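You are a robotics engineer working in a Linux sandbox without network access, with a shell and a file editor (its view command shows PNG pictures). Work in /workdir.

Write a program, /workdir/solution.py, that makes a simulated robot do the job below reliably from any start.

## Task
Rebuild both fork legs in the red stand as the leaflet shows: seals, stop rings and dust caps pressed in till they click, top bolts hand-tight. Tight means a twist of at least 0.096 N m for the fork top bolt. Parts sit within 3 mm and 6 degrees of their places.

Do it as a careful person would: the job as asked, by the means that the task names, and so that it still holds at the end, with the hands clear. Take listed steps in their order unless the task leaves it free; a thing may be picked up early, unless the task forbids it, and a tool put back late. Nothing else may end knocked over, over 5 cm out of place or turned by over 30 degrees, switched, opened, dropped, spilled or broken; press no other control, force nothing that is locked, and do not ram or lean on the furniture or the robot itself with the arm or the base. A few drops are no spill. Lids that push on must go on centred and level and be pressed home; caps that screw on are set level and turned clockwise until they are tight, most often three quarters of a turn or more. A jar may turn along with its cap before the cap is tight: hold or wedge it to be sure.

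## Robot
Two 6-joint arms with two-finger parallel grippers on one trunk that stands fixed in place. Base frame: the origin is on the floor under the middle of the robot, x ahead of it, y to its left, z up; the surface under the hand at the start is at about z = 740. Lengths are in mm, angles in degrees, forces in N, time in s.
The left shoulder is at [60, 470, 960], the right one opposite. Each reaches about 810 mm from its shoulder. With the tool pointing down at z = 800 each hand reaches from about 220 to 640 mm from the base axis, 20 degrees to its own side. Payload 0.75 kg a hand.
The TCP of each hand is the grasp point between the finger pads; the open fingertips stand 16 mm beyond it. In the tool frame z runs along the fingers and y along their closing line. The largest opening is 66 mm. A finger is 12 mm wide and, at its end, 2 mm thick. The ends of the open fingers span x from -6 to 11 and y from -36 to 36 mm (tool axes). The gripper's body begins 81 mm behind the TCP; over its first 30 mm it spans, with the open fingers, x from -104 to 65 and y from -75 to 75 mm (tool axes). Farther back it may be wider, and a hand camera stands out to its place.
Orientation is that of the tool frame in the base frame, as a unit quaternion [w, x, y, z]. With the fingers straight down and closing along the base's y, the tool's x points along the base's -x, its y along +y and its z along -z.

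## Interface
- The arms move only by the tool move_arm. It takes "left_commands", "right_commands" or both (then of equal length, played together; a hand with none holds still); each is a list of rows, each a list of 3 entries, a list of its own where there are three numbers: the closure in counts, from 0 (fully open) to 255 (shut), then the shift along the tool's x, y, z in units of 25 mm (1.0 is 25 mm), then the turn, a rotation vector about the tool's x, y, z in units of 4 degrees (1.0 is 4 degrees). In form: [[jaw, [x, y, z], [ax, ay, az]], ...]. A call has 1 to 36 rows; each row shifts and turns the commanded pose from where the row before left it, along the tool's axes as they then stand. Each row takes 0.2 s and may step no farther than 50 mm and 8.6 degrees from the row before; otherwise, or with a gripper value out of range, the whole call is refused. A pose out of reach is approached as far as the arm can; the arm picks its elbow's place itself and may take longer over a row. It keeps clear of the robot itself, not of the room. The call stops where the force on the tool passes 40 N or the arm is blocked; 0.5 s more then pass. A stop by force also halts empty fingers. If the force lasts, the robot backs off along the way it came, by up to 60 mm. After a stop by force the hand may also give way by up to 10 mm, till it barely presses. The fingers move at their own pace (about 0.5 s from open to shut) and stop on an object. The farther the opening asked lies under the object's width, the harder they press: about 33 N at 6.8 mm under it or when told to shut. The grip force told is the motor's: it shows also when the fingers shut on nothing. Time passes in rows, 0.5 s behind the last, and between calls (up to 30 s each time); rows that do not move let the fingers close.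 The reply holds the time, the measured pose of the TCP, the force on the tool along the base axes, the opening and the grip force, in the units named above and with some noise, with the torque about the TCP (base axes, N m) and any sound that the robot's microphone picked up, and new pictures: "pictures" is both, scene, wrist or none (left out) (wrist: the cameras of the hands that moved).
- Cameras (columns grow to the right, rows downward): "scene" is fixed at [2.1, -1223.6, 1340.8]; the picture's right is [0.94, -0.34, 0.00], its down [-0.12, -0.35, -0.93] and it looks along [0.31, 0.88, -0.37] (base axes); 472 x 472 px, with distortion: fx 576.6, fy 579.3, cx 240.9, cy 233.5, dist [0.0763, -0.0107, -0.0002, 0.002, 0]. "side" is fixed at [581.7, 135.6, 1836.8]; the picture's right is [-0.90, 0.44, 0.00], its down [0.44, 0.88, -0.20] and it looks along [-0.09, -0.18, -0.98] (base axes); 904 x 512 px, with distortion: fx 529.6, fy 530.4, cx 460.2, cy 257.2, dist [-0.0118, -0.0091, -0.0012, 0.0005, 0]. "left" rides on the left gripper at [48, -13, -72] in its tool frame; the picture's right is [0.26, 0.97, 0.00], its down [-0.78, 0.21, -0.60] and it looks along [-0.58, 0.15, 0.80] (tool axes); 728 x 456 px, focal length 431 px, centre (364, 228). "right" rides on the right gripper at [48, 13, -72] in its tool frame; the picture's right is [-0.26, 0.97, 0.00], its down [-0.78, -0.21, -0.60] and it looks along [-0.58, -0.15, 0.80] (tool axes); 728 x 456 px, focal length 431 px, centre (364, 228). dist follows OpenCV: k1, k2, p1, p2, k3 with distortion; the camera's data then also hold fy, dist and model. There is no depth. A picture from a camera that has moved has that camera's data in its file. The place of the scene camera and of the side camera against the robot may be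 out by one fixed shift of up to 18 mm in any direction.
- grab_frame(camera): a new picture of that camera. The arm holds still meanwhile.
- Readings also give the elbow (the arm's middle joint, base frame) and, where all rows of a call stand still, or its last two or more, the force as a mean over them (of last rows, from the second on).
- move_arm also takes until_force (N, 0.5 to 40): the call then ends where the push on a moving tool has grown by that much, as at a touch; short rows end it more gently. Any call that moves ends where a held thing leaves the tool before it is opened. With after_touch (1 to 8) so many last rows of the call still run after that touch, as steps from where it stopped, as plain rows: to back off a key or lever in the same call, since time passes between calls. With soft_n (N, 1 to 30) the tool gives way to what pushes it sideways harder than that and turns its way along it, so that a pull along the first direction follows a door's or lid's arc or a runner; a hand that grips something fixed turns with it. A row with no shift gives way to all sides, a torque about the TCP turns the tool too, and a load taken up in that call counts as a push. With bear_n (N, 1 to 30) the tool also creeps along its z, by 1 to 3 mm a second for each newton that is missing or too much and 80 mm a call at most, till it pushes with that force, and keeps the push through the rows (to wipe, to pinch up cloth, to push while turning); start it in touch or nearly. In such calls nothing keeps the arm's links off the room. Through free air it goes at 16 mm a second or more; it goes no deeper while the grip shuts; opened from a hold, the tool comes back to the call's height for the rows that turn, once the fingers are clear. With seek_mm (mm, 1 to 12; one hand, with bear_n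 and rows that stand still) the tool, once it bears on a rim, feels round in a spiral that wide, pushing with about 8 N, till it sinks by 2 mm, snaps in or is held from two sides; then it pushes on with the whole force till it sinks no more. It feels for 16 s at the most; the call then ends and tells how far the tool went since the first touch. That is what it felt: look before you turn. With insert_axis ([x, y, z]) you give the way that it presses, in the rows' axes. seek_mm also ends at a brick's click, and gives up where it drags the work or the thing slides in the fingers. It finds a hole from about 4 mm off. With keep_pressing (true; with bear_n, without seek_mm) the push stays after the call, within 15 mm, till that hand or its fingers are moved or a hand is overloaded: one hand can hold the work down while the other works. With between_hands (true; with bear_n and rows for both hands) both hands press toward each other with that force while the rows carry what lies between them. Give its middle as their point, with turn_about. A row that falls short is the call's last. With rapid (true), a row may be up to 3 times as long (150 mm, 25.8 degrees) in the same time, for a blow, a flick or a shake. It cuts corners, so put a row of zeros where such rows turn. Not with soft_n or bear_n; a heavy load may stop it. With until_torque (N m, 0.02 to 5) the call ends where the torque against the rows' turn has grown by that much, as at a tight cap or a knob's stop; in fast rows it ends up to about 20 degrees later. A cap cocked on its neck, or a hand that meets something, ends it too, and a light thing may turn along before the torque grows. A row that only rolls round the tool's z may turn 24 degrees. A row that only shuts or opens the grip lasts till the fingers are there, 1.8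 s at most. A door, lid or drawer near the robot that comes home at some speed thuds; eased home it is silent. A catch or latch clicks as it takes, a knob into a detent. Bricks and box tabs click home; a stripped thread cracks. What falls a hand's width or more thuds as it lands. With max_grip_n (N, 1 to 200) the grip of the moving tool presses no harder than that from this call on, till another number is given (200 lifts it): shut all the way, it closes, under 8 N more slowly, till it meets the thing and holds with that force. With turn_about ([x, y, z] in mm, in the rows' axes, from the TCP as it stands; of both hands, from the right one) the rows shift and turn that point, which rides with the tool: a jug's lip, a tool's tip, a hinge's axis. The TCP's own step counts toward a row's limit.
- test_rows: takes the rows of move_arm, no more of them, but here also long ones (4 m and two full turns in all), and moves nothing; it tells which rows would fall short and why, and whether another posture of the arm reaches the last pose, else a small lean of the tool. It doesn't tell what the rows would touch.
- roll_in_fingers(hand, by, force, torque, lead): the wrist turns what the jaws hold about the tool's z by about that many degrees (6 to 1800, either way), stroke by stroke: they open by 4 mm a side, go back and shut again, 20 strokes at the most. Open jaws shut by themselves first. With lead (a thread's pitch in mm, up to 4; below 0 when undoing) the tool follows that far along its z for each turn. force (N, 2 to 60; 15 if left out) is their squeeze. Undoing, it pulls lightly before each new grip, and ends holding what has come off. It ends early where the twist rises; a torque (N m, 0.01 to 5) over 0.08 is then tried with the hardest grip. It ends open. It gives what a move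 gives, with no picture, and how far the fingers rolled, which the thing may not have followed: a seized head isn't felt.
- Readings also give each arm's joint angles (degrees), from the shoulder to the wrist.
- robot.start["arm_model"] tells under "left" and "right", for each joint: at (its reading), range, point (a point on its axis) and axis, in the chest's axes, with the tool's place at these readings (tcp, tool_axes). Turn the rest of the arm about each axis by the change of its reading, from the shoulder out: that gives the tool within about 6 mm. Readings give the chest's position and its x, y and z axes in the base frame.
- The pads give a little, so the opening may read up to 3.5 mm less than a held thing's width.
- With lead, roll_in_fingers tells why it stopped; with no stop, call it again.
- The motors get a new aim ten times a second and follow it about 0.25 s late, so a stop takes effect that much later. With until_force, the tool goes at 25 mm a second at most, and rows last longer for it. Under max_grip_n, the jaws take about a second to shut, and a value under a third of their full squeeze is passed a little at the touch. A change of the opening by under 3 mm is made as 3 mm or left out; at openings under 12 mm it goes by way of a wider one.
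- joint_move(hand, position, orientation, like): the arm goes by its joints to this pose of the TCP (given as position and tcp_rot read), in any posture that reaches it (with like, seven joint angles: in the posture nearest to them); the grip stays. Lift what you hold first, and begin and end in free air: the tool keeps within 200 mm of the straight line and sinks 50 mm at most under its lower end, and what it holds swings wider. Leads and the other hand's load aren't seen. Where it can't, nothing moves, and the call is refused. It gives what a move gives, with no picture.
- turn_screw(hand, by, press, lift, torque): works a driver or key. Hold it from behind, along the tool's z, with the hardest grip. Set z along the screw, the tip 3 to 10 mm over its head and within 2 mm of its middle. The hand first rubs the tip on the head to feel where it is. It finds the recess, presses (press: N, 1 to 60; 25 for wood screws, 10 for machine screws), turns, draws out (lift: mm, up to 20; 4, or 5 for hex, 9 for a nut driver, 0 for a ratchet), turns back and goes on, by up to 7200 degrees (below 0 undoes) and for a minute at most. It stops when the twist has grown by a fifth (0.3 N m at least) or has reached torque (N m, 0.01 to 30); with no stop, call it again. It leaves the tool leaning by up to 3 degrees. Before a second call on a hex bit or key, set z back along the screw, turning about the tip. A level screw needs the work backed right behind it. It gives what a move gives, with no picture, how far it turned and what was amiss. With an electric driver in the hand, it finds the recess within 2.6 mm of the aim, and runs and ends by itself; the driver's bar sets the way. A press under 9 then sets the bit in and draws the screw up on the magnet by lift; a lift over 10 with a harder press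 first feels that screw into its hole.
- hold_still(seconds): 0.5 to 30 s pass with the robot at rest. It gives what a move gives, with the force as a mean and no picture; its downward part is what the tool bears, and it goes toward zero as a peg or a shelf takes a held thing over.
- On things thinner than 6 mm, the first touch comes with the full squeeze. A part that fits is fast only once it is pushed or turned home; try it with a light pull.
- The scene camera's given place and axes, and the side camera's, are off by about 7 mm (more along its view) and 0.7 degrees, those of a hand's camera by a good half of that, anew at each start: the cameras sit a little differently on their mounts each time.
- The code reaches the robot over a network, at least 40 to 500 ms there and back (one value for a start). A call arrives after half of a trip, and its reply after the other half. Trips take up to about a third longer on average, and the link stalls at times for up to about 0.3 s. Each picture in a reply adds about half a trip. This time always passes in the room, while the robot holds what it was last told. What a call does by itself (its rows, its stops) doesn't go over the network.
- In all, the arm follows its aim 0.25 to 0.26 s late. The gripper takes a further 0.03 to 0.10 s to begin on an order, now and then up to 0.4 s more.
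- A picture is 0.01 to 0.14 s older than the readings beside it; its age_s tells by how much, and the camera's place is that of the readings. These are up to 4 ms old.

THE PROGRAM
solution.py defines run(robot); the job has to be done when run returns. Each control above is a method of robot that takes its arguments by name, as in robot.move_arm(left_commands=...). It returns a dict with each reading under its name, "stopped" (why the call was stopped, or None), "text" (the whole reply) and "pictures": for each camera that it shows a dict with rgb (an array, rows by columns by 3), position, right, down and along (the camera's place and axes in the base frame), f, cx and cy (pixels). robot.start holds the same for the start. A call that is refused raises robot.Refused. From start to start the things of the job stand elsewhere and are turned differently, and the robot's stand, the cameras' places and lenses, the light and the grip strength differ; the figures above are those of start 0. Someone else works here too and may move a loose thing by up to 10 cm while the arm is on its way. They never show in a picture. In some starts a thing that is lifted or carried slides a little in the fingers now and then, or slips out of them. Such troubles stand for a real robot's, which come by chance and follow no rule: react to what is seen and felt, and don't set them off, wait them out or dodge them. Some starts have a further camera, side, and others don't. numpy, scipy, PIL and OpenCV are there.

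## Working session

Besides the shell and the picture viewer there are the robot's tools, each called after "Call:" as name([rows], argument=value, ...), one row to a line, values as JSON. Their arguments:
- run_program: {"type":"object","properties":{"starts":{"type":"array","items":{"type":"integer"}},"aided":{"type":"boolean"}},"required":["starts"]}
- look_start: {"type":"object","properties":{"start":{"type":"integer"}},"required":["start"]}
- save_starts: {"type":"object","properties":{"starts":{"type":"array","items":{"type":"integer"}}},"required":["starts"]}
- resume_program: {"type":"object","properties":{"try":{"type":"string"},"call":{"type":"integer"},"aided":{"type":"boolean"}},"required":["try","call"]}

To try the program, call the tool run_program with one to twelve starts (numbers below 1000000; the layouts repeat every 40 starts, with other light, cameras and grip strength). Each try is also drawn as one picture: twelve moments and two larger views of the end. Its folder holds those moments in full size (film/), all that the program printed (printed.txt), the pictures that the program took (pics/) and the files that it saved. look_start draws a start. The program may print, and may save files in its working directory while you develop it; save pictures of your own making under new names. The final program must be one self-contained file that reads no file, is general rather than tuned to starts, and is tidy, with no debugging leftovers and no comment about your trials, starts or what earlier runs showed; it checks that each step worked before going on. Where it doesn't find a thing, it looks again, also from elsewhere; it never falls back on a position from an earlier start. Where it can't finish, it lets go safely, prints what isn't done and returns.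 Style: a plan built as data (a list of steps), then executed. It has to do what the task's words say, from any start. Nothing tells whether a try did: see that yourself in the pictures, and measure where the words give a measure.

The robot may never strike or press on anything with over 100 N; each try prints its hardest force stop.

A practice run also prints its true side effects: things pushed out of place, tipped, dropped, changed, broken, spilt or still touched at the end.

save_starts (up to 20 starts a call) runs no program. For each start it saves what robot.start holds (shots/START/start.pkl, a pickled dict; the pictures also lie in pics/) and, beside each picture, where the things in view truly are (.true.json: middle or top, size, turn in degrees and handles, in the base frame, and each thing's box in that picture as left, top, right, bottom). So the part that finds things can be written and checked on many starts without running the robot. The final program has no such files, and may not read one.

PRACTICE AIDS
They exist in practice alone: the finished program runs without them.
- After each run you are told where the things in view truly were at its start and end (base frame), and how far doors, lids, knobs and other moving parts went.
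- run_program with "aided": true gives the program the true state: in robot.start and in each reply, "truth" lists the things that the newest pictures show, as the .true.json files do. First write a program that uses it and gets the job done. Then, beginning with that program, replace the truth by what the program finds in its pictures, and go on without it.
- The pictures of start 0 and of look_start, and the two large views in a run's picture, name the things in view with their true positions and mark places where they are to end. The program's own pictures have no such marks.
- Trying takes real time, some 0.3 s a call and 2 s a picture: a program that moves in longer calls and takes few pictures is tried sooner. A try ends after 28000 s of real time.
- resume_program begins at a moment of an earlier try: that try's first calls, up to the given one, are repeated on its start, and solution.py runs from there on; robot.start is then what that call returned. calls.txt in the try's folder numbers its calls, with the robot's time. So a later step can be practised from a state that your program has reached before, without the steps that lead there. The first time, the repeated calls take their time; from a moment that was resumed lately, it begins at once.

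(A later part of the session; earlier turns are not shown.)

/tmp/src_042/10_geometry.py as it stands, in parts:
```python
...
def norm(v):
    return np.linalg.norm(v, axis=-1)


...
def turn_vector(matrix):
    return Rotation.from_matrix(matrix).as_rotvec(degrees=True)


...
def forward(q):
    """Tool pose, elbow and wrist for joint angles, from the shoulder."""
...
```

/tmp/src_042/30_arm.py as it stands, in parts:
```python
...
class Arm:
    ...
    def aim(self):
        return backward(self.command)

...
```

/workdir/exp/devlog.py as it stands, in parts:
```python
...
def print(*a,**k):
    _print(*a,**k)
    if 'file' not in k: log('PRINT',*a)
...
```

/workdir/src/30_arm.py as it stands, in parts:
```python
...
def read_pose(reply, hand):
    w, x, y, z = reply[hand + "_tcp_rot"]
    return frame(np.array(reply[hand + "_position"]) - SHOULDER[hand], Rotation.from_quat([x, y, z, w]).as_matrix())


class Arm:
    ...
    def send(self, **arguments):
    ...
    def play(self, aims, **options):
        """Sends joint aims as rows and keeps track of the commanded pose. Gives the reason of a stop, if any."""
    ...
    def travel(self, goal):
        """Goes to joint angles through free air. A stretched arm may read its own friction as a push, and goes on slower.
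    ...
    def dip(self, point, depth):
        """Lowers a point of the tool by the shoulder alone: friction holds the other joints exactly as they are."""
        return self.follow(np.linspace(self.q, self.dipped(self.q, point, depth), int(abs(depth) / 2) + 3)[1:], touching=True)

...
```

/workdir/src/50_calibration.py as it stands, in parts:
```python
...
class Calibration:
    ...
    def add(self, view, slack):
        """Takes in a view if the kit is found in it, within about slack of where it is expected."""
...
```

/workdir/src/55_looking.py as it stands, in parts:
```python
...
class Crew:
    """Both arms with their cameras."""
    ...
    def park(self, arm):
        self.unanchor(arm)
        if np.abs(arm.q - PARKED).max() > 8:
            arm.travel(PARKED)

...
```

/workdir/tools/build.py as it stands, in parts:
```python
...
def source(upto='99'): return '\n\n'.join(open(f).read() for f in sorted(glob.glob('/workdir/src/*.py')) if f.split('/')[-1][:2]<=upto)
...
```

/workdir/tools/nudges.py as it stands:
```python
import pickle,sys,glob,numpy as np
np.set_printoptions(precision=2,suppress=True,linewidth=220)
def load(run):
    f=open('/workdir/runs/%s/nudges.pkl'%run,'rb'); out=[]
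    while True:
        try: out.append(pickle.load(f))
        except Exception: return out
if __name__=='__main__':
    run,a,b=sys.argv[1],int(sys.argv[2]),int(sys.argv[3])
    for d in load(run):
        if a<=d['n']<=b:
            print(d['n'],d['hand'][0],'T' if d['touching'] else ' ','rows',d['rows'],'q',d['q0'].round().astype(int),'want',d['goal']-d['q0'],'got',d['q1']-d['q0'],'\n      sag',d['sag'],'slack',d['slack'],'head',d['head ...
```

```bash
cd /workdir; cat > /tmp/n1.py <<'EOF'
import sys; sys.path.insert(0,'tools')
from nudges import *
for run in ['044_start%d'%k for k in (4,6,12,19,28,29)]:
    D=load(run); print(run,len(D))
    for hand in ('left','right'):
        E=[d for d in D if d['hand']==hand]
        rows=[]
        for a,b in zip(E,E[1:]):
            if a['rows']==1 and not a['touching']:
                want=a['goal']-a['q0']; got=a['q1']-a['q0']
                rows.append(np.r_[a['q0'],np.where(want==0,got,np.nan),np.where(want!=0,got-want,np.nan),b['q0']-a['q1'] if b['n']>a['n']+1 else np.full(6,np.nan),np.linalg.norm(a['force'])])
        R=np.array(rows)
        if not len(R): continue
        for lo,hi in ((0,50),(50,60),(60,75),(75,95),(95,180)):
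            S=R[(R[:,2]>=lo)&(R[:,2]<hi)]
            if len(S)>3:
                with np.errstate(all='ignore'):
                    f=lambda M:np.sqrt(np.nanmean(M**2,0))
                    print('  ',hand[0],lo,hi,'n',len(S),'idle',f(S[:,6:12]),'err',f(S[:,12:18]),'creep',f(S[:,18:24]),'F %.0f'%f(S[:,24:])[0])
EOF
timeout 100 python3 -W ignore /tmp/n1.py
```

```text
044_start4 460
   l 0 50 n 7 idle [0.03 0.01 0.12 0.17  nan 0.03] err [ nan 0.24  nan 0.07 0.24 0.14] creep [0.   0.01 0.03 0.01 0.03 0.03] F 12
   l 50 60 n 33 idle [0.07 0.02 0.12 0.15 0.28 0.25] err [0.16 0.14 0.26 0.23 0.23 0.2 ] creep [0.02 0.01 0.05 0.14 0.08 0.24] F 13
   l 60 75 n 18 idle [0.02 0.03 0.04 0.41 0.18 0.53] err [ nan 0.31 0.2  0.35 0.16 0.31] creep [0.01 0.02 0.03 0.01 0.04 0.01] F 8
   l 75 95 n 13 idle [0.02 0.01 0.05 0.29 0.07 0.08] err [ nan 0.15 0.15 0.33 0.22 0.44] creep [0.02 0.02 0.05 0.07 0.08 0.05] F 7
   l 95 180 n 10 idle [0.03  nan 0.04 0.14 0.38  nan] err [ nan 0.28 0.12 0.12 0.24 0.47] creep [0.05 0.06 0.03 0.19 0.08 0.42] F 6
   r 75 95 n 59 idle [0.04 0.02 0.12 0.12 0.18 0.13] err [0.05 0.25 0.2  0.19 0.2  0.16] creep [0.03 0.01 0.04 0.08 0.05 0.1 ] F 9
   r 95 180 n 23 idle [0.04 0.02 0.05 0.23 0.16 0.  ] err [0.08 0.2  0.14 0.18 0.2  0.27] creep [0.08 0.04 0.04 0.49 0.16 0.46] F 6
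044_start6 356
   l 0 50 n 16 idle [0.03 0.02 0.29 0.09 0.18 0.07] err [ nan 0.19 0.33 0.18 0.2  0.2 ] creep [0.01 0.01 0.05 0.   0.04 0.01] F 14
   l 50 60 n 9 idle [0.04 0.01 0.18 0.17 0.2  0.06] err [ nan 0.23 0.08 0.18 0.1  0.15] creep [0.02 0.02 0.07 0.01 0.02 0.01] F 15
   l 60 75 n 12 idle [0.03 0.02 0.14 0.35 0.14 0.37] err [ nan 0.2  0.18 0.18 0.29 0.25] creep [0.01 0.   0.02 0.03 0.02 0.02] F 6
   l 75 95 n 13 idle [0.01 0.02 0.11 0.39 0.02 0.17] err [0.02 0.13 0.13 0.42 0.21 0.42] creep [0.01 0.02 0.04 0.25 0.09 0.24] F 9
   r 50 60 n 7 idle [0.03 0.02 0.07 0.08 0.11 0.21] err [ nan 0.16 0.09 0.21 0.18 0.28] creep [0.07 0.01 0.1  0.35 0.06 0.17] F 15
   r 60 75 n 22 idle [0.02 0.02 0.1  0.24 0.15 0.14] err [ nan 0.19 0.23 0.17 0.16 0.31] creep [0.01 0.01 0.02 0.05 0.02 0.07] F 9
   r 75 95 n 22 idle [0.03 0.02 0.07 0.19 0.12 0.18] err [0.16 0.17 0.16 0.18 0.14 0.21] creep [0.02 0.01 0.04 0.29 0.05 0.29] F 7
   r 95 180 n 6 idle [0.03 0.02 0.02 0.38  nan 0.39] err [0.02 0.14 0.09 0.39 0.17 0.38] creep [0.05 0.03 0.07 0.44 0.19 0.35] F 5
044_start12 487
   l 50 60 n 12 idle [0.03 0.01 0.31 0.17 0.14  nan] err [ nan 0.33 0.28 0.15 0.24 0.1 ] creep [0.05 0.02 0.05 0.1  0.03 0.09] F 13
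   l 60 75 n 110 idle [0.07 0.02 0.17 0.34 0.14 0.38] err [0.11 0.19 0.16 0.31 0.19 0.3 ] creep [0.1  0.02 0.11 0.24 0.14 0.21] F 11
   l 75 95 n 23 idle [0.05 0.02 0.04 0.23 0.15 0.63] err [0.11 0.18 0.22 0.4  0.19 0.45] creep [0.04 0.02 0.04 0.3  0.08 0.37] F 7
   r 60 75 n 16 idle [0.03 0.03 0.08 0.13 0.17  nan] err [0.05 0.24 0.17 0.19 0.19 0.17] creep [0.   0.01 0.02 0.08 0.04 0.12] F 9
   r 75 95 n 28 idle [0.05 0.02 0.13 0.24 0.18 0.22] err [0.12 0.14 0.18 0.24 0.17 0.28] creep [0.01 0.01 0.02 0.05 0.03 0.03] F 7
   r 95 180 n 25 idle [0.08 0.04 0.1  0.33 0.19 0.51] err [0.13 0.15 0.16 0.35 0.16 0.28] creep [0.02 0.01 0.06 0.37 0.08 0.46] F 5
044_start19 425
   l 75 95 n 41 idle [0.03 0.03 0.07 0.18 0.11 0.15] err [0.05 0.17 0.22 0.19 0.2  0.16] creep [0.02 0.03 0.04 0.05 0.13 0.07] F 8
   l 95 180 n 11 idle [0.02 0.02 0.06 0.44 0.25 0.49] err [0.04 0.14 0.1  0.42 0.16 0.4 ] creep [0.01 0.01 0.03 0.2  0.03 0.24] F 5
   r 60 75 n 15 idle [0.01 0.02 0.23 0.09 0.1   nan] err [0.05 0.06 0.3  0.21 0.15 0.21] creep [0.01 0.01 0.12 0.05 0.19 0.23] F 10
   r 75 95 n 49 idle [0.03 0.03 0.14 0.28 0.2  0.29] err [0.07 0.27 0.17 0.3  0.16 0.36] creep [0.01 0.01 0.07 0.21 0.13 0.26] F 8
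   r 95 180 n 5 idle [0.18 0.02  nan 0.34 0.05 0.16] err [0.09 0.02 0.15 0.46 0.06 0.28] creep [0.06 0.03 0.05 0.32 0.2  0.09] F 4
044_start28 408
   l 50 60 n 6 idle [0.01 0.03 0.07  nan 0.08 0.06] err [ nan  nan  nan 0.22 0.19 0.15] creep [0.   0.   0.01 0.04 0.03 0.01] F 7
   l 60 75 n 41 idle [0.02 0.03 0.07 0.22 0.18 0.27] err [0.08 0.34 0.14 0.29 0.21 0.36] creep [0.09 0.02 0.04 0.24 0.18 0.19] F 9
   r 50 60 n 4 idle [0.05 0.03  nan 0.07 0.05 0.05] err [ nan 0.14 0.13 0.06 0.19 0.1 ] creep [0.01 0.   0.06 0.29 0.05 0.28] F 9
   r 60 75 n 71 idle [0.06 0.03 0.1  0.13 0.15 0.07] err [0.25 0.24 0.11 0.22 0.16 0.24] creep [0.02 0.02 0.04 0.13 0.1  0.12] F 9
   r 75 95 n 27 idle [0.02 0.02 0.05 0.19 0.11 0.22] err [0.08 0.02 0.12 0.24 0.18 0.19] creep [0.01 0.02 0.06 0.08 0.04 0.11] F 7
   r 95 180 n 5 idle [0.01 0.01 0.05 0.1  0.02 0.16] err [0.03 0.14 0.07 0.2  0.12 0.17] creep [0.05 0.04 0.04 0.36 0.06 0.35] F 3
044_start29 412
   l 0 50 n 20 idle [0.03 0.02 0.3  0.1  0.23 0.09] err [0.04 0.23 0.21 0.31 0.24 0.28] creep [0.01 0.02 0.09 0.02 0.14 0.01] F 16
   l 50 60 n 33 idle [0.04 0.02 0.18 0.34 0.13 0.32] err [ nan 0.13 0.25 0.43 0.21 0.38] creep [0.01 0.01 0.02 0.16 0.06 0.14] F 14
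   l 60 75 n 21 idle [0.03 0.03 0.13 0.47 0.15 0.48] err [0.05 0.21 0.18 0.7  0.16 0.69] creep [0.01 0.01 0.04 0.34 0.09 0.25] F 9
   r 60 75 n 22 idle [0.01 0.02 0.11 0.12 0.21 0.1 ] err [ nan 0.17 0.28 0.18 0.13 0.16] creep [0.01 0.01 0.01 0.05 0.01 0.07] F 10
   r 75 95 n 21 idle [0.03 0.02 0.05 0.39 0.08 0.39] err [0.07 0.06 0.1  0.19 0.15 0.23] creep [0.26 0.01 0.05 0.09 0.06 0.2 ] F 5
   r 95 180 n 11 idle [0.03 0.02 0.12 0.17 0.18 0.2 ] err [0.09 0.11 0.12 0.11 0.19 0.17] creep [0.01 0.02 0.05 0.19 0.03 0.12] F 6
```

```bash
cd /workdir; cat tools/build.py; head -c 1500 runs/044_start6/calls.txt; echo; sed -n 232,236p runs/044_start6/calls.txt | cut -c1-900; for f in exp/e1[5-9].py exp/e2[0-2].py; do echo "== $f"; head -5 $f | cut -c1-200; done
```

```text
import glob,sys,os
def source(upto='99'): return '\n\n'.join(open(f).read() for f in sorted(glob.glob('/workdir/src/*.py')) if f.split('/')[-1][:2]<=upto)
if __name__=='__main__':
    a=sys.argv[1:]
    if a and a[0]=='dev':   # dev [last] [run first]
        text=source()+'\nLAST=%s; RESUME=%r; FIRST=%s; SKIP=%r; CAP=%s\n'%(a[1] if len(a)>1 else 99,a[2] if len(a)>2 else None,a[3] if len(a)>3 else 0,os.environ.get('SKIP','').split(),os.environ.get('CAP',4500))+open('/workdir/exp/devlog.py').read()
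    elif a: text=source('79')+'\n\n'+'\n\n'.join(open(f).read() for f in a)
    else: text=source()
    compile(text,'solution','exec'); open('/workdir/solution.py','w').write(text)
1 5.7 s move_arm
2 8.8 s move_arm
3 9.9 s move_arm
4 15.2 s move_arm
5 16.2 s move_arm
6 25.4 s move_arm
7 28.2 s move_arm
8 29.3 s move_arm
9 38.5 s move_arm
10 40.5 s move_arm
11 41.6 s move_arm
12 47.9 s move_arm
13 48.9 s move_arm
14 57.6 s move_arm
15 65.6 s move_arm
16 73.7 s move_arm
17 81.7 s move_arm
18 83.0 s move_arm
19 84.0 s move_arm
20 92.7 s move_arm
21 100.7 s move_arm
22 108.8 s move_arm
23 111.0 s move_arm
24 112.1 s move_arm
25 118.8 s move_arm
26 119.8 s move_arm
27 126.4 s move_arm
28 127.5 s move_arm
29 133.8 s move_arm
30 134.8 s move_arm
31 140.8 s move_arm
32 141.8 s move_arm
33 146.6 s move_arm
34 147.6 s move_arm
35 156.5 s move_arm
36 157.9 s move_arm
37 159.0 s move_arm
38 164.4 s move_arm
39 165.4 s move_arm
40 173.7 s move_arm
41 178.4 s move_arm
42 179.5 s move_arm
43 186.1 s move_arm
44 187.1 s move_arm
45 195.8 s move_arm
46 197.1 s move_arm
47 198.1 s move_arm
48 203.1 s move_arm
49 204.2 s move_arm
50 213.0 s move_arm
51 215.4 s move_arm
52 216.4 s move_arm
53 221.6 s move_arm
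54 222.6 s move_arm
55 231.3 s move_arm
56 232.8 s move_arm
57 233.8 s move_arm
58 240.2 s move_arm
59 241.2 s move_arm
60 247.4 s move_arm
61 248.5 s move_arm
62 253.9 s move_arm
63 254.9 s move_arm
64 263.5 s move_arm
65 265.0 s move_arm
66 266.0 s move_arm
67 272.5 s move_arm
68 273.6 s move_arm
69 278.7 s move_arm
70 279.7 s move_arm
71 288.4 s move_arm
72 289.5 s move_arm
73 290.5 s move_arm
74 296.5 s move_arm
75 297.5 s move_arm
76 331.7 s move_arm
77 340.6 s m
232 784.0 s move_arm
233 785.9 s move_arm
234 787.7 s move_arm
235 789.6 s move_arm
236 791.5 s move_arm
== exp/e15.py
def run(robot):
    L=Lab(robot,'/workdir/runs/029_start0/damper_free.pkl'); a=L.A['left']; h='left'
    a.glide(shifted(a.pose,Z*30),15); park(L,'right')
    part=frame([504,200,764],about(0,-90)); g=mid_grasp(60,180,18,(2,0,8))
    pick2(L,h,'left spring','spring',part,g,19,up=3,tilt=.5)
== exp/e16.py
def run(robot):
    L=Lab(robot,'/workdir/runs/031_start0/spring_in.pkl'); a=L.A['left']; h='left'
    park(L,'right'); L.room.put('left spacer',(312,63,762),Z,10,26)
    g=corner_grasp(50,180,0,2)
    pick2(L,h,'left spacer','spacer',frame([312,63,762]),g,20,up=60,tilt=.5)
== exp/e17.py
def run(robot):
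    L=Lab(robot,'/workdir/runs/032_start0/spacer_in.pkl'); a=L.A['left']; h='left'
    park(L,'right'); part=frame([442,270,761.5]); L.room.put('left bolt',part[:3,3],Z,13,25)
    for k in ('left tube','left spring','left damper'): L.room.cylinders.pop(k,None)
    g=corner_grasp(55,0,3,1); C=around(part,g); T=L.best(h,C,gap=36,verbose=True); a.jaw=110
== exp/e18.py
def state(L,tag):
    r=L.A['left'].reply; print('  ',tag,[(t['name'].split()[-1],t['centre'],t['tilt'],t['yaw']) for t in things(r) if t['centre'][2]>900 and t['name'].split()[-1] in('bolt','tube')],r['left_finger_gap
def run(robot):
    L=Lab(robot,'/workdir/runs/033_start0/bolt_seen.pkl'); a=L.A['left']; h='left'; S=SHAPES['bolt']
    part=frame([441.1,270.1,761.5],about(2,50.5)); g=corner_grasp(55,0,3,1)
== exp/e19.py
def state(L,tag):
    r=L.A['left'].reply; print('  ',tag,[(t['centre'],t['yaw']) for t in things(r) if t['centre'][2]>900 and t['name'].split()[-1] in('bolt','tube')],r['left_finger_gap'],r['left_torque'][2],r['left_c
def run(robot):
    L=Lab(robot,'/workdir/runs/034_start0/bolt_in.pkl'); a=L.A['left']; h='left'; s=L.mem['s']
    g=corner_grasp(55,0,3,1); a.load=np.zeros((0,4))
== exp/e20.py
def state(L,tag):
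    r=L.A['left'].reply; print('  ',tag,[(t['centre'][2],t['yaw']) for t in things(r) if t['centre'][2]>900 and t['name'].split()[-1] in('bolt','tube')],r['left_finger_gap'],r['left_torque'][2],r['lef
def run(robot):
    L=Lab(robot,'/workdir/runs/035_start0/s9.pkl'); a=L.A['left']; h='left'; s=L.mem['s']
    g=corner_grasp(55,0,3,1); a.load=np.zeros((0,4))
== exp/e21.py
def state(L,tag):
    r=L.A['left'].reply; print('  ',tag,[(t['centre'][2],t['yaw']) for t in things(r) if t['centre'][2]>900 and t['name'].split()[-1] in('bolt','tube')],r['left_finger_gap'],r['left_grasp_force'],r['l
def run(robot):
    L=Lab(robot,'/workdir/runs/036_start0/s11.pkl'); a=L.A['left']; b=L.A['right']; h='left'; s=L.mem['s']
    g=corner_grasp(55,0,3,1); a.load=np.zeros((0,4))
== exp/e22.py
def state(L,tag):
    r=L.A['left'].reply; Y=[t['yaw'] for t in things(r) if t['centre'][2]>900 and t['name'].split()[-1] in('bolt','tube')]; print('  ',tag,Y,'rel',(Y[1]-Y[0])%360,r['left_finger_gap'],r['left_grasp_fo
def run(robot):
    L=Lab(robot,'/workdir/runs/037_start0/held.pkl'); a=L.A['left']; b=L.A['right']; h='left'; s=L.mem['s']
    g=corner_grasp(55,0,3,1); a.load=np.zeros((0,4))
```

```bash
cd /workdir; cat > exp/e23.py <<'EOF'
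np.set_printoptions(precision=2,suppress=True,linewidth=200)
def run(robot):
    c=Crew(robot); a=c.arms['left']; out=open('log.txt','w')
    def show(tag):
        print(tag,'q',a.q,'aim-q',a.aim-a.q,'F',a.force,file=out,flush=True)
    c.park(a.other)
    for q in ([-35,22,48,-15,55,-100],[-35,10,85,-15,55,-100]):
        a.travel(np.array(q,float)); show('arrived')
        for k in range(5):
            a.play([a.aim]); show('still')
        # tiny rows on the elbow
        for s in (1,-1):
            for k in range(3):
                a.play(list(np.linspace(a.aim,a.aim+[0,0,0.4*s,0,0,0],37)[1:])); show('tiny %d'%s)
        a.play([a.aim+[0,0,0.25,0,0,0]]); show('mid')
        base=a.aim.copy()
        for k in range(6):
            s=1-2*(k%2)
            a.play([base+[0,1.3*s,0,0,0,0]]*3+[base]); show('jerk %d'%s)
        for k in range(6):
            s=1-2*(k%2)
            a.play([base+[0,1.3*s*f,0,0,0,0] for f in (.15,.3,.45,.6,.75,.9,1,1,1,.8,.6,.4,.2,0)]); show('soft %d'%s)
        for k in range(6):
            s=1-2*(k%2)
            a.play([base+[0,1.3*s,0,0,0,0]]*3); show('stay %d'%s)
        for k in range(6):
            s=1-2*(k%2)
            a.dip(np.zeros(3),4*s); show('dip %d'%s)
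EOF
python3 tools/build.py exp/e23.py
```

```text
(no output)
```

Call:
run_program(starts=[6])

```text
start 6: the program ran to its end; ended at 236 s after 75 calls; force stops 0; side effects: none; picture: runs/045_start6/film.png
truly, at the start (base frame, mm): backing washer middle [427.0, 135.0, 764.0], turned -90.0 degrees; chrome fork tube middle [664.0, 225.0, 768.0], turned 0.0 degrees; damper rod middle [494.0, 180.0, 761.0], turned 0.0 degrees; short fork spring middle [604.0, 200.0, 764.0], turned 0.0 degrees; spring spacer middle [497.0, 341.0, 762.0], turned -119.0 degrees; backing washer middle [427.0, -135.0, 764.0], turned -90.0 degrees; chrome fork tube middle [664.0, -225.0, 768.0], turned -180.0 degrees; damper rod middle [494.0, -180.0, 761.0], turned 180.0 degrees; short fork spring middle [604.0, -200.0, 764.0], turned -180.0 degrees; spring spacer middle [611.0, -335.0, 762.0], turned 165.0 degrees; fork oil seal middle [392.0, 98.0, 754.0], turned -30.0 degrees; wire stop ring middle [427.0, 270.0, 764.0], turned -90.0 degrees; fork dust cap middle [412.0, 353.0, 757.0], turned 37.0 degrees; fork top bolt middle [524.0, 276.0, 761.0], turned -14.0 degrees; fork oil seal middle [512.0, -352.0, 754.0], turned 16.0 degrees; wire stop ring middle [427.0, -270.0, 764.0], turned -90.0 degrees
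truly, at the end (base frame, mm): backing washer middle [427.0, 135.0, 764.0], turned -90.0 degrees; chrome fork tube middle [664.0, 225.0, 768.0], turned 0.0 degrees; damper rod middle [494.0, 180.0, 761.0], turned 0.0 degrees; short fork spring middle [604.0, 200.0, 764.0], turned 0.0 degrees; spring spacer middle [497.0, 341.0, 762.0], turned -119.0 degrees; backing washer middle [427.0, -135.0, 764.0], turned -90.0 degrees; chrome fork tube middle [664.0, -225.0, 768.0], turned -180.0 degrees; damper rod middle [494.0, -180.0, 761.0], turned 180.0 degrees; short fork spring middle [604.0, -200.0, 764.0], turned -180.0 degrees; spring spacer middle [611.0, -335.0, 762.0], turned 165.0 degrees; fork oil seal middle [392.0, 98.0, 754.0], turned -30.0 degrees; wire stop ring middle [427.0, 270.0, 764.0], turned -90.0 degrees; fork dust cap middle [412.0, 353.0, 757.0], turned 37.0 degrees; fork top bolt middle [524.0, 276.0, 761.0], turned -14.0 degrees; fork oil seal middle [512.0, -352.0, 754.0], turned 16.0 degrees; wire stop ring middle [427.0, -270.0, 764.0], turned -90.0 degrees
```

```bash
cd /workdir; cat runs/045_start6/log.txt
```

```text
arrived q [-34.75  22.18  47.36 -15.53  55.58 -99.87] aim-q [-0.25 -0.58  0.44  0.53 -0.73 -0.13] F [-5.7  3.2 -4.5]
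still q [-34.74  22.19  47.33 -15.53  55.57 -99.87] aim-q [-0.26 -0.59  0.47  0.53 -0.72 -0.13] F [-5.5  4.  -4.3]
still q [-34.73  22.2   47.28 -15.55  55.61 -99.87] aim-q [-0.27 -0.6   0.52  0.55 -0.76 -0.13] F [-4.9  2.4 -4. ]
still q [-34.74  22.23  47.24 -15.57  55.53 -99.9 ] aim-q [-0.26 -0.63  0.56  0.57 -0.68 -0.1 ] F [-4.4  0.9 -4.9]
still q [-34.74  22.23  47.22 -15.56  55.55 -99.87] aim-q [-0.26 -0.63  0.58  0.56 -0.7  -0.13] F [-3.4  1.6 -3.5]
still q [-34.73  22.22  47.21 -15.56  55.55 -99.87] aim-q [-0.27 -0.62  0.59  0.56 -0.7  -0.13] F [-3.3  1.4 -3.2]
tiny 1 q [-34.76  22.14  48.9  -15.56  54.73 -99.88] aim-q [-0.24 -0.54 -0.7   0.56  0.12 -0.12] F [ 15.9 -11.1  11.2]
tiny 1 q [-34.79  21.96  50.23 -15.69  54.41 -99.72] aim-q [-0.21 -0.36 -1.63  0.69  0.44 -0.28] F [ 6.3 -3.4 -0.8]
tiny 1 q [-35.    21.38  51.51 -15.75  54.2  -99.42] aim-q [-0.    0.22 -2.51  0.75  0.65 -0.58] F [-1.7  1.1 -8.5]
tiny -1 q [-35.    21.26  50.14 -15.42  54.65 -99.82] aim-q [-0.    0.34 -1.54  0.42  0.2  -0.18] F [ 5.  -4.2  2.3]
tiny -1 q [-34.92  21.22  48.76 -15.6   55.05 -99.86] aim-q [-0.08  0.38 -0.56  0.6  -0.2  -0.14] F [-14.7   9.5 -12.1]
tiny -1 q [-34.83  21.54  47.33 -15.59  55.56 -99.83] aim-q [-0.17  0.06  0.47  0.59 -0.71 -0.17] F [-19.1  11.3 -14.6]
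mid q [-34.83  21.55  47.32 -15.59  55.55 -99.83] aim-q [-0.17  0.05  0.73  0.59 -0.7  -0.17] F [-0.4 -0.1  3. ]
jerk 1 q [ -34.84   22.23   48.13  -15.21   55.06 -100.12] aim-q [-0.16 -0.63 -0.08  0.21 -0.21  0.12] F [ 3.9 -2.6  1.7]
jerk -1 q [ -34.82   21.93   48.18  -15.32   54.99 -100.14] aim-q [-0.18 -0.33 -0.13  0.32 -0.14  0.14] F [-3.1  0.9 -3.3]
jerk 1 q [ -34.85   22.3    48.14  -15.11   55.13 -100.15] aim-q [-0.15 -0.7  -0.09  0.11 -0.28  0.15] F [ 9.8 -6.9  7. ]
jerk -1 q [ -34.85   22.1    48.19  -15.21   55.07 -100.16] aim-q [-0.15 -0.5  -0.14  0.21 -0.22  0.16] F [ 7.4 -5.8  7. ]
jerk 1 q [ -34.83   22.22   48.5   -15.24   54.94 -100.08] aim-q [-0.17 -0.62 -0.45  0.24 -0.09  0.08] F [ 14.2 -11.3  10.2]
jerk -1 q [ -34.82   21.85   48.56  -15.31   54.84 -100.11] aim-q [-0.18 -0.25 -0.51  0.31  0.01  0.11] F [ 0.7 -1.1 -0.9]
soft 1 q [ -34.85   22.2    48.06  -15.01   55.14 -100.21] aim-q [-0.15 -0.6  -0.01  0.01 -0.29  0.21] F [ 6.1 -5.2  4.8]
soft -1 q [ -34.86   22.08   48.24  -15.22   54.83 -100.18] aim-q [-0.14 -0.48 -0.19  0.22  0.02  0.18] F [-3.8  2.1 -5.5]
soft 1 q [ -34.83   22.39   47.76  -15.01   55.06 -100.34] aim-q [-0.17 -0.79  0.29  0.01 -0.21  0.34] F [12.8 -9.  10.7]
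soft -1 q [ -34.84   22.03   48.05  -15.49   54.98 -100.04] aim-q [-0.16 -0.43 -0.    0.49 -0.13  0.04] F [-2.9  0.6 -3.8]
soft 1 q [-34.83  22.35  48.05 -15.34  55.13 -99.95] aim-q [-0.17 -0.75 -0.    0.34 -0.28 -0.05] F [-4.5  2.4 -5.1]
soft -1 q [ -34.84   21.95   47.73  -15.19   55.27 -100.02] aim-q [-0.16 -0.35  0.32  0.19 -0.42  0.02] F [-11.9   9.8 -12. ]
stay 1 q [ -34.85   22.62   47.69  -15.2    55.23 -100.24] aim-q [-0.15  0.28  0.36  0.2  -0.38  0.24] F [-13.6   9.4  -9.4]
stay -1 q [ -34.86   21.94   47.77  -15.07   55.27 -100.22] aim-q [-0.14 -1.64  0.28  0.07 -0.42  0.22] F [13.6 -8.7  4.3]
stay 1 q [ -34.89   21.96   48.46  -15.17   54.68 -100.19] aim-q [-0.11  0.94 -0.41  0.17  0.17  0.19] F [ 1.6 -0.5  6.9]
stay -1 q [ -34.98   21.83   48.17  -14.96   54.87 -100.48] aim-q [-0.02 -1.53 -0.12 -0.04 -0.02  0.48] F [ 21.7 -14.3  13.3]
stay 1 q [-34.97  22.08  48.57 -15.35  54.88 -99.79] aim-q [-0.03  0.82 -0.52  0.35 -0.03 -0.21] F [-7.2  4.4 -2.7]
stay -1 q [-34.96  21.67  48.51 -15.57  54.91 -99.83] aim-q [-0.04 -1.37 -0.46  0.57 -0.06 -0.17] F [ 7.3 -5.8 -1.8]
dip 1 q [-34.86  22.1   48.7  -16.02  54.71 -99.62] aim-q [-0.22 -0.55 -0.07  0.72 -0.24 -0.27] F [11.6 -9.3 10.1]
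dip -1 q [-34.74  22.07  48.48 -16.39  54.86 -99.66] aim-q [-0.25 -0.84  0.34  0.63 -0.59 -0.02] F [13.6 -9.7 10.3]
dip 1 q [-34.72  22.47  48.39 -16.57  54.84 -99.56] aim-q [-0.14 -0.52  0.2   0.45 -0.42 -0.16] F [-10.5   5.8  -9.6]
dip -1 q [-34.68  22.42  48.19 -16.99  54.98 -99.6 ] aim-q [-0.17 -0.81  0.32  0.69 -0.58 -0.02] F [ 9.5 -6.7  7.7]
dip 1 q [-34.63  22.8   47.72 -17.06  55.38 -99.62] aim-q [-0.17 -0.5   0.59  0.33 -0.83 -0.05] F [-12.8   8.3 -12.4]
dip -1 q [-34.45  22.79  47.12 -17.51  55.52 -99.54] aim-q [-0.3  -0.86  0.72  0.72 -0.58 -0.14] F [13.1 -8.7 11.4]
arrived q [-35.04   9.99  85.09 -15.34  54.6  -99.87] aim-q [-0.01 -0.42 -0.16  0.44  0.13 -0.16] F [ 3.8 -3.6 -1.1]
still q [-35.05   9.98  85.08 -15.13  54.7  -99.94] aim-q [-0.   -0.42 -0.15  0.23  0.04 -0.09] F [ 3.5 -1.9 -1.5]
still q [-35.02   9.97  85.08 -15.11  54.75 -99.93] aim-q [-0.04 -0.41 -0.15  0.22 -0.02 -0.1 ] F [ 3.  -1.3 -2.4]
still q [-35.02   9.95  85.08 -15.12  54.76 -99.93] aim-q [-0.03 -0.39 -0.16  0.22 -0.03 -0.09] F [ 2.6 -1.9 -1.1]
still q [-35.02   9.95  85.08 -15.12  54.76 -99.93] aim-q [-0.03 -0.38 -0.15  0.22 -0.03 -0.09] F [ 2.5 -2.1 -1.7]
still q [-35.01   9.93  85.08 -15.11  54.77 -99.93] aim-q [-0.04 -0.37 -0.15  0.22 -0.04 -0.1 ] F [ 2.5 -2.4 -1.2]
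tiny 1 q [-35.07   9.84  85.68 -15.23  54.63 -99.95] aim-q [ 0.02 -0.27 -0.35  0.34  0.11 -0.08] F [ 8.4 -6.4  3. ]
tiny 1 q [ -35.26    9.66   86.39  -15.08   54.73 -100.25] aim-q [ 0.21 -0.1  -0.66  0.18  0.    0.22] F [10.9 -9.6  3.6]
tiny 1 q [-35.27   9.48  86.96 -15.4   54.91 -99.76] aim-q [ 0.22  0.09 -0.83  0.51 -0.18 -0.27] F [ 6.  -5.9 -2. ]
tiny -1 q [-35.19   9.39  86.57 -15.47  55.12 -99.76] aim-q [ 0.14  0.17 -0.85  0.58 -0.38 -0.27] F [-1.3  0.2 -3.6]
tiny -1 q [ -35.11    9.34   85.88  -15.3    54.98 -100.04] aim-q [ 0.06  0.23 -0.55  0.4  -0.25  0.02] F [-6.7  5.3 -7. ]
tiny -1 q [ -35.09    9.38   85.17  -15.11   55.03 -100.02] aim-q [ 0.04  0.18 -0.24  0.22 -0.29 -0.01] F [-9.8  6.3 -5.3]
mid q [ -35.09    9.37   85.16  -15.08   55.01 -100.06] aim-q [ 0.04  0.19  0.02  0.18 -0.28  0.03] F [-5.6  3.1 -1.3]
jerk 1 q [ -35.08   10.1    85.16  -15.24   54.96 -100.04] aim-q [ 0.03 -0.54  0.02  0.34 -0.23  0.02] F [ 4.6 -3.7  1.4]
jerk -1 q [-35.08   9.86  85.08 -15.19  55.08 -99.96] aim-q [ 0.03 -0.3   0.09  0.3  -0.35 -0.06] F [ 0.4 -1.2  0.4]
jerk 1 q [-35.    10.12  85.08 -15.26  55.12 -99.91] aim-q [-0.05 -0.55  0.1   0.37 -0.38 -0.11] F [ 1.5 -1.5 -2.7]
jerk -1 q [-34.94   9.63  85.07 -15.12  55.15 -99.81] aim-q [-0.11 -0.07  0.11  0.22 -0.41 -0.22] F [0.1 0.  0.8]
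jerk 1 q [-34.89  10.26  85.16 -15.4   55.01 -99.75] aim-q [-0.16 -0.69  0.02  0.51 -0.28 -0.27] F [ 3.6 -3.7 -0.9]
jerk -1 q [-34.9    9.47  85.29 -15.29  54.8  -99.65] aim-q [-0.15  0.09 -0.11  0.39 -0.06 -0.38] F [ 0.4 -1.2  0.3]
soft 1 q [-34.92  10.04  85.44 -15.34  54.93 -99.74] aim-q [-0.13 -0.48 -0.26  0.45 -0.2  -0.28] F [-0.6  0.4 -3.7]
soft -1 q [-34.94   9.41  85.45 -15.24  54.92 -99.65] aim-q [-0.11  0.15 -0.27  0.35 -0.19 -0.37] F [-6.2  3.6 -3.5]
soft 1 q [ -34.99   10.09   85.55  -15.05   54.72 -100.12] aim-q [-0.07 -0.53 -0.37  0.16  0.01  0.1 ] F [11.6 -6.8  4.2]
soft -1 q [ -35.03    9.31   85.63  -14.98   54.83 -100.11] aim-q [-0.02  0.26 -0.46  0.09 -0.09  0.09] F [-4.1  2.4 -3.7]
soft 1 q [ -35.03   10.03   85.67  -15.03   54.84 -100.12] aim-q [-0.02 -0.46 -0.49  0.13 -0.11  0.09] F [ 4.8 -4.5  0. ]
soft -1 q [ -35.03    9.31   85.65  -15.11   54.84 -100.04] aim-q [-0.02  0.25 -0.47  0.21 -0.11  0.02] F [ 3.8 -2.5  2.2]
stay 1 q [-35.03   9.74  85.69 -15.09  54.87 -99.93] aim-q [-0.02  1.13 -0.51  0.2  -0.13 -0.09] F [-4.7  3.1  0.3]
stay -1 q [-34.97   9.45  85.64 -15.29  55.02 -99.94] aim-q [-0.08 -1.19 -0.46  0.39 -0.29 -0.09] F [ 3.5 -3.1 -5.9]
stay 1 q [-34.99   9.89  85.66 -15.13  54.86 -99.89] aim-q [-0.06  0.97 -0.48  0.23 -0.12 -0.13] F [-0.3  0.3  3.9]
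stay -1 q [-34.99   9.47  85.64 -15.21  54.83 -99.95] aim-q [-0.06 -1.2  -0.46  0.31 -0.1  -0.08] F [ 6.7 -4.4 -2.5]
stay 1 q [-34.97  10.27  85.55 -15.11  54.94 -99.89] aim-q [-0.08  0.59 -0.37  0.22 -0.21 -0.13] F [-13.    8.   -6.5]
stay -1 q [-34.99   9.58  85.47 -15.16  55.04 -99.89] aim-q [-0.06 -1.31 -0.3   0.27 -0.31 -0.14] F [ 6.6 -5.7 -3.3]
dip 1 q [-34.94   9.52  85.86 -15.15  55.33 -99.73] aim-q [-0.08  0.07 -0.5   0.26 -0.35 -0.25] F [-5.   3.3 -4.7]
dip -1 q [-34.98   8.58  86.36 -14.99  55.23 -99.81] aim-q [-0.    0.06 -0.61  0.11  0.03 -0.01] F [ 5.1 -2.7  1.5]
dip 1 q [-34.97   8.58  86.77 -14.73  55.34 -99.98] aim-q [-0.05  0.02 -0.53  0.02 -0.17  0.08] F [ 1.5 -0.8 -2.1]
dip -1 q [-34.93   7.65  87.02 -15.02  55.45 -99.7 ] aim-q [-0.09  0.04 -0.37  0.56 -0.18 -0.36] F [10.1 -6.1  5.3]
dip 1 q [-34.85   7.64  87.34 -14.8   55.52 -99.7 ] aim-q [-0.12  0.04 -0.44  0.05 -0.14 -0.09] F [ 4.6 -3.   1.8]
dip -1 q [-34.81   6.56  87.66 -14.69  55.55 -99.73] aim-q [-0.08  0.19 -0.43  0.16 -0.1  -0.06] F [ 1.6 -0.4 -1.1]
```

```bash
cd /workdir; cat > /tmp/q1.py <<'EOF'
import sys; sys.path.insert(0,'tools')
import build; exec(build.source('20'))
np.set_printoptions(precision=4,suppress=True)
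for qa,qb,q0 in (([-34.76,22.14,48.9,-15.56,54.73,-99.88],[-35.,21.38,51.51,-15.75,54.2,-99.42],[-35,21.6,48.6,-15,54.85,-100]),([-35.07,9.84,85.68,-15.23,54.63,-99.95],[-35.27,9.48,86.96,-15.4,54.91,-99.76],[-35.05,9.57,85.7,-14.9,54.74,-100.03])):
    A,B=forward(np.array([qa,qb]))[0]; C,D=forward(np.array([q0,np.add(q0,[0,0,.8,0,0,0])]))[0]
    for n,(a,b) in (('got',(A,B)),('sent',(C,D))):
        d=(b[:3,3]-a[:3,3])/72; r=turn_vector(a[:3,:3].T@b[:3,:3])/72
        print(n,'base mm',d,'tool mm',d@a[:3,:3],'units',d@a[:3,:3]/25,'rot deg',r,'units',r/4)
EOF
python3 /tmp/q1.py
cat > exp/e24.py <<'EOF'
np.set_printoptions(precision=4,suppress=True,linewidth=200)
def run(robot):
    c=Crew(robot); a=c.arms['left']; out=open('log.txt','w')
    a.travel(np.array([-20,-10,100,-15,70,-30],float))
    def cycle(tag,fwd,back,n=2):
        P=[]
        for k in range(n):
            rows=[[0,list(fwd[:3]),list(fwd[3:])]]*18+[[0,list(-back[:3]),list(-back[3:])]]*18
            r=a.send(left_commands=rows); P.append(read_pose(r,'left'))
        return P[-1]
    for axis,big in ((0,0.08),(2,0.08),(4,0.1)):
        e=np.eye(6)[axis]
        last=cycle('',big*e,big*e,1)
        for d in (0.0004,0.001,0.002,0.003,0.004,0.006,0.009,-0.0025,-0.0055,-0.0075):
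            now=cycle('',(big+d)*e,big*e)
            s=(now[:3,3]-last[:3,3])@last[:3,:3]/25/36; r=turn_vector(last[:3,:3].T@now[:3,:3])/4/36
            print(axis,d,'shift',s,'turn',r,'base mm',(now[:3,3]-last[:3,3])/36,file=out,flush=True); last=now
    print(last,file=out)
EOF
python3 tools/build.py exp/e24.py
```

```text
got base mm [-0.0582 -0.0066 -0.1463] tool mm [-0.0215  0.1463  0.0546] units [-0.0009  0.0059  0.0022] rot deg [-0.0181 -0.0023  0.0011] units [-0.0045 -0.0006  0.0003]
sent base mm [-0.0017  0.0012 -0.0861] tool mm [-0.0326  0.0654  0.0455] units [-0.0013  0.0026  0.0018] rot deg [-0.0103 -0.0035 -0.0024] units [-0.0026 -0.0009 -0.0006]
got base mm [-0.087   0.0209 -0.0835] tool mm [-0.0125  0.1165  0.0354] units [-0.0005  0.0047  0.0014] rot deg [-0.0169 -0.0016  0.0009] units [-0.0042 -0.0004  0.0002]
sent base mm [-0.0314  0.022  -0.0771] tool mm [-0.0326  0.0655  0.0454] units [-0.0013  0.0026  0.0018] rot deg [-0.0103 -0.0035 -0.0023] units [-0.0026 -0.0009 -0.0006]
```

Call:
run_program(starts=[6])

```text
start 6: the program ran to its end; ended at 511 s after 64 calls; force stops 0; side effects: none; picture: runs/046_start6/film.png
truly, at the start (base frame, mm): backing washer middle [427.0, 135.0, 764.0], turned -90.0 degrees; chrome fork tube middle [664.0, 225.0, 768.0], turned 0.0 degrees; damper rod middle [494.0, 180.0, 761.0], turned 0.0 degrees; short fork spring middle [604.0, 200.0, 764.0], turned 0.0 degrees; spring spacer middle [497.0, 341.0, 762.0], turned -119.0 degrees; backing washer middle [427.0, -135.0, 764.0], turned -90.0 degrees; chrome fork tube middle [664.0, -225.0, 768.0], turned -180.0 degrees; damper rod middle [494.0, -180.0, 761.0], turned 180.0 degrees; short fork spring middle [604.0, -200.0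, 764.0], turned -180.0 degrees; spring spacer middle [611.0, -335.0, 762.0], turned 165.0 degrees; fork oil seal middle [392.0, 98.0, 754.0], turned -30.0 degrees; wire stop ring middle [427.0, 270.0, 764.0], turned -90.0 degrees; fork dust cap middle [412.0, 353.0, 757.0], turned 37.0 degrees; fork top bolt middle [524.0, 276.0, 761.0], turned -14.0 degrees; fork oil seal middle [512.0, -352.0, 754.0], turned 16.0 degrees; wire stop ring middle [427.0, -270.0, 764.0], turned -90.0 degrees
truly, at the end (base frame, mm): backing washer middle [427.0, 135.0, 764.0], turned -90.0 degrees; chrome fork tube middle [664.0, 225.0, 768.0], turned 0.0 degrees; damper rod middle [494.0, 180.0, 761.0], turned 0.0 degrees; short fork spring middle [604.0, 200.0, 764.0], turned 0.0 degrees; spring spacer middle [497.0, 341.0, 762.0], turned -119.0 degrees; backing washer middle [427.0, -135.0, 764.0], turned -90.0 degrees; chrome fork tube middle [664.0, -225.0, 768.0], turned -180.0 degrees; damper rod middle [494.0, -180.0, 761.0], turned 180.0 degrees; short fork spring middle [604.0, -200.0, 764.0], turned -180.0 degrees; spring spacer middle [611.0, -335.0, 762.0], turned 165.0 degrees; fork oil seal middle [392.0, 98.0, 754.0], turned -30.0 degrees; wire stop ring middle [427.0, 270.0, 764.0], turned -90.0 degrees; fork dust cap middle [412.0, 353.0, 757.0], turned 37.0 degrees; fork top bolt middle [524.0, 276.0, 761.0], turned -14.0 degrees; fork oil seal middle [512.0, -352.0, 754.0], turned 16.0 degrees; wire stop ring middle [427.0, -270.0, 764.0], turned -90.0 degrees
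```

```bash
cd /workdir; cat runs/046_start6/log.txt
```

```text
0 0.0004 shift [ 0.0006 -0.0007  0.0004] turn [0.0001 0.0002 0.0008] base mm [-0.0083 -0.0222 -0.0056]
0 0.001 shift [ 0.0001 -0.0001  0.0008] turn [-0.0001 -0.0002 -0.0008] base mm [ 0.0028 -0.0111 -0.0167]
0 0.002 shift [0.0024 0.0005 0.0002] turn [0.0001 0.0002 0.0008] base mm [-0.0583 -0.0056 -0.0194]
0 0.003 shift [ 0.005  -0.0006 -0.0023] turn [0. 0. 0.] base mm [-0.1306 -0.025   0.0389]
0 0.004 shift [0.0042 0.0005 0.0016] turn [-0.0001 -0.0002 -0.0008] base mm [-0.0917 -0.0306 -0.0583]
0 0.006 shift [ 0.008  -0.0004 -0.0004] turn [0.0001 0.0002 0.0008] base mm [-0.1917 -0.0556 -0.0194]
0 0.009 shift [ 0.0078 -0.0006 -0.001 ] turn [ 0.0001 -0.0008  0.0002] base mm [-0.1889 -0.0528 -0.0028]
0 -0.0025 shift [-0.0037  0.0009  0.0021] turn [-0.0001  0.0008 -0.0002] base mm [ 0.0972  0.025  -0.0417]
0 -0.0055 shift [-0.0043  0.0001 -0.0007] turn [ 0.     -0.0009 -0.0006] base mm [0.0972 0.0361 0.0333]
0 -0.0075 shift [-0.0079 -0.0009 -0.0001] turn [-0.0001  0.0008 -0.0002] base mm [0.1917 0.0306 0.0444]
2 0.0004 shift [-0.0002  0.0013  0.0003] turn [-0.0002  0.0006 -0.0009] base mm [ 0.      0.0278 -0.0194]
2 0.001 shift [ 0.0004 -0.0003 -0.0007] turn [ 0.0001 -0.0008  0.0002] base mm [-0.0111 -0.0028  0.0167]
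2 0.002 shift [-0.0001 -0.0004  0.0042] turn [0.0008 0.0002 0.0007] base mm [ 0.0278 -0.0444 -0.0917]
2 0.003 shift [-0.     -0.0008  0.0042] turn [0. 0. 0.] base mm [ 0.0278 -0.0556 -0.0861]
2 0.004 shift [-0.0007  0.0004  0.0046] turn [-0.0001 -0.0002 -0.0008] base mm [ 0.0417 -0.0278 -0.1056]
2 0.006 shift [0.0005 0.0009 0.0077] turn [-0.0009  0.0005 -0.0008] base mm [ 0.0278 -0.05   -0.1861]
2 0.009 shift [ 0.0002 -0.0002  0.0069] turn [ 0.001  -0.0004  0.0016] base mm [ 0.0361 -0.0667 -0.1556]
2 -0.0025 shift [ 0.001  -0.0007 -0.0029] turn [0. 0. 0.] base mm [-0.0361  0.0028  0.0694]
2 -0.0055 shift [-0.0012  0.0002 -0.004 ] turn [0. 0. 0.] base mm [0.0056 0.0472 0.0944]
2 -0.0075 shift [ 0.0011  0.0008 -0.0075] turn [0. 0. 0.] base mm [-0.0722  0.0778  0.1583]
4 0.0004 shift [-0.0005 -0.0009  0.0007] turn [ 0.0014  0.0013 -0.0021] base mm [ 0.0194 -0.025  -0.0056]
4 0.001 shift [-0.      0.0004 -0.0003] turn [-0.0015 -0.0011 -0.0005] base mm [-0.0028  0.0111  0.0028]
4 0.002 shift [-0.0001 -0.0009 -0.0007] turn [-0.0002  0.0019  0.0013] base mm [ 0.0028 -0.0139  0.025 ]
4 0.003 shift [-0.0002  0.0004  0.0019] turn [0.0007 0.0018 0.0004] base mm [ 0.0139 -0.0056 -0.0472]
4 0.004 shift [ 0.0005  0.0001 -0.0008] turn [ 0.0006  0.0072 -0.0014] base mm [-0.0167  0.0056  0.0167]
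4 0.006 shift [-0.     -0.      0.0009] turn [-0.0003  0.0032  0.0002] base mm [ 0.0056 -0.0083 -0.0194]
4 0.009 shift [-0.0007 -0.0001 -0.0016] turn [-0.0011  0.0115  0.001 ] base mm [0.0083 0.0167 0.0389]
4 -0.0025 shift [ 0.0001 -0.0003  0.0014] turn [ 0.0003 -0.0042 -0.0008] base mm [ 0.0056 -0.0194 -0.0306]
4 -0.0055 shift [ 0.0005 -0.0003 -0.0007] turn [-0.0003 -0.0038  0.0016] base mm [-0.0139 -0.0028  0.0167]
4 -0.0075 shift [-0.0003  0.001  -0.0001] turn [ 0.0017 -0.0084 -0.0018] base mm [ 0.0028  0.025  -0.0056]
[[  -0.9626   -0.1747    0.2069  330.8   ]
 [  -0.2411    0.901    -0.3607 -179.8   ]
 [  -0.1234   -0.3971   -0.9095  112.3   ]
 [   0.        0.        0.        1.    ]]
```

```bash
cd /workdir; cat > exp/e25.py <<'EOF'
np.set_printoptions(precision=4,suppress=True,linewidth=200)
def run(robot):
    c=Crew(robot); a=c.arms['left']; out=open('log.txt','w')
    a.travel(np.array([-30,-15,105,-30,50,-45],float))
    def call(v):
        rows=[[0,[0,0,v],[0,0,v]]]*32+[[0,[0,0,-32*v-.4],[0,0,-32*v-.4]]]+[[0,[0,0,0],[0,0,0]]]+[[0,[0,0,.2],[0,0,.2]]]*2
        return read_pose(a.send(left_commands=rows),'left')
    last=call(0); print(last,file=out)
    for v in (0,0.0015,0.0025,0.0035,0.0055,0.0065,0.009,0.011,0.013,0.015,0.0175,0.0215,0.0257,0.029):
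        for k in range(4): now=call(v)
        s=(now[:3,3]-last[:3,3])@last[:3,:3]/25/128; r=turn_vector(last[:3,:3].T@now[:3,:3])/4/128
        print(v,'shift',s+[0,0,v],'turn',r+[0,0,v],file=out,flush=True); last=now
    print(last,file=out)
EOF
python3 tools/build.py exp/e25.py
```

```text
(no output)
```

Call:
run_program(starts=[6])

```text
start 6: the program ran to its end; ended at 463 s after 58 calls; force stops 0; side effects: none; picture: runs/047_start6/film.png
truly, at the start (base frame, mm): backing washer middle [427.0, 135.0, 764.0], turned -90.0 degrees; chrome fork tube middle [664.0, 225.0, 768.0], turned 0.0 degrees; damper rod middle [494.0, 180.0, 761.0], turned 0.0 degrees; short fork spring middle [604.0, 200.0, 764.0], turned 0.0 degrees; spring spacer middle [497.0, 341.0, 762.0], turned -119.0 degrees; backing washer middle [427.0, -135.0, 764.0], turned -90.0 degrees; chrome fork tube middle [664.0, -225.0, 768.0], turned -180.0 degrees; damper rod middle [494.0, -180.0, 761.0], turned 180.0 degrees; short fork spring middle [604.0, -200.0, 764.0], turned -180.0 degrees; spring spacer middle [611.0, -335.0, 762.0], turned 165.0 degrees; fork oil seal middle [392.0, 98.0, 754.0], turned -30.0 degrees; wire stop ring middle [427.0, 270.0, 764.0], turned -90.0 degrees; fork dust cap middle [412.0, 353.0, 757.0], turned 37.0 degrees; fork top bolt middle [524.0, 276.0, 761.0], turned -14.0 degrees; fork oil seal middle [512.0, -352.0, 754.0], turned 16.0 degrees; wire stop ring middle [427.0, -270.0, 764.0], turned -90.0 degrees
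truly, at the end (base frame, mm): backing washer middle [427.0, 135.0, 764.0], turned -90.0 degrees; chrome fork tube middle [664.0, 225.0, 768.0], turned 0.0 degrees; damper rod middle [494.0, 180.0, 761.0], turned 0.0 degrees; short fork spring middle [604.0, 200.0, 764.0], turned 0.0 degrees; spring spacer middle [497.0, 341.0, 762.0], turned -119.0 degrees; backing washer middle [427.0, -135.0, 764.0], turned -90.0 degrees; chrome fork tube middle [664.0, -225.0, 768.0], turned -180.0 degrees; damper rod middle [494.0, -180.0, 761.0], turned 180.0 degrees; short fork spring middle [604.0, -200.0, 764.0], turned -180.0 degrees; spring spacer middle [611.0, -335.0, 762.0], turned 165.0 degrees; fork oil seal middle [392.0, 98.0, 754.0], turned -30.0 degrees; wire stop ring middle [427.0, 270.0, 764.0], turned -90.0 degrees; fork dust cap middle [412.0, 353.0, 757.0], turned 37.0 degrees; fork top bolt middle [524.0, 276.0, 761.0], turned -14.0 degrees; fork oil seal middle [512.0, -352.0, 754.0], turned 16.0 degrees; wire stop ring middle [427.0, -270.0, 764.0], turned -90.0 degrees
```

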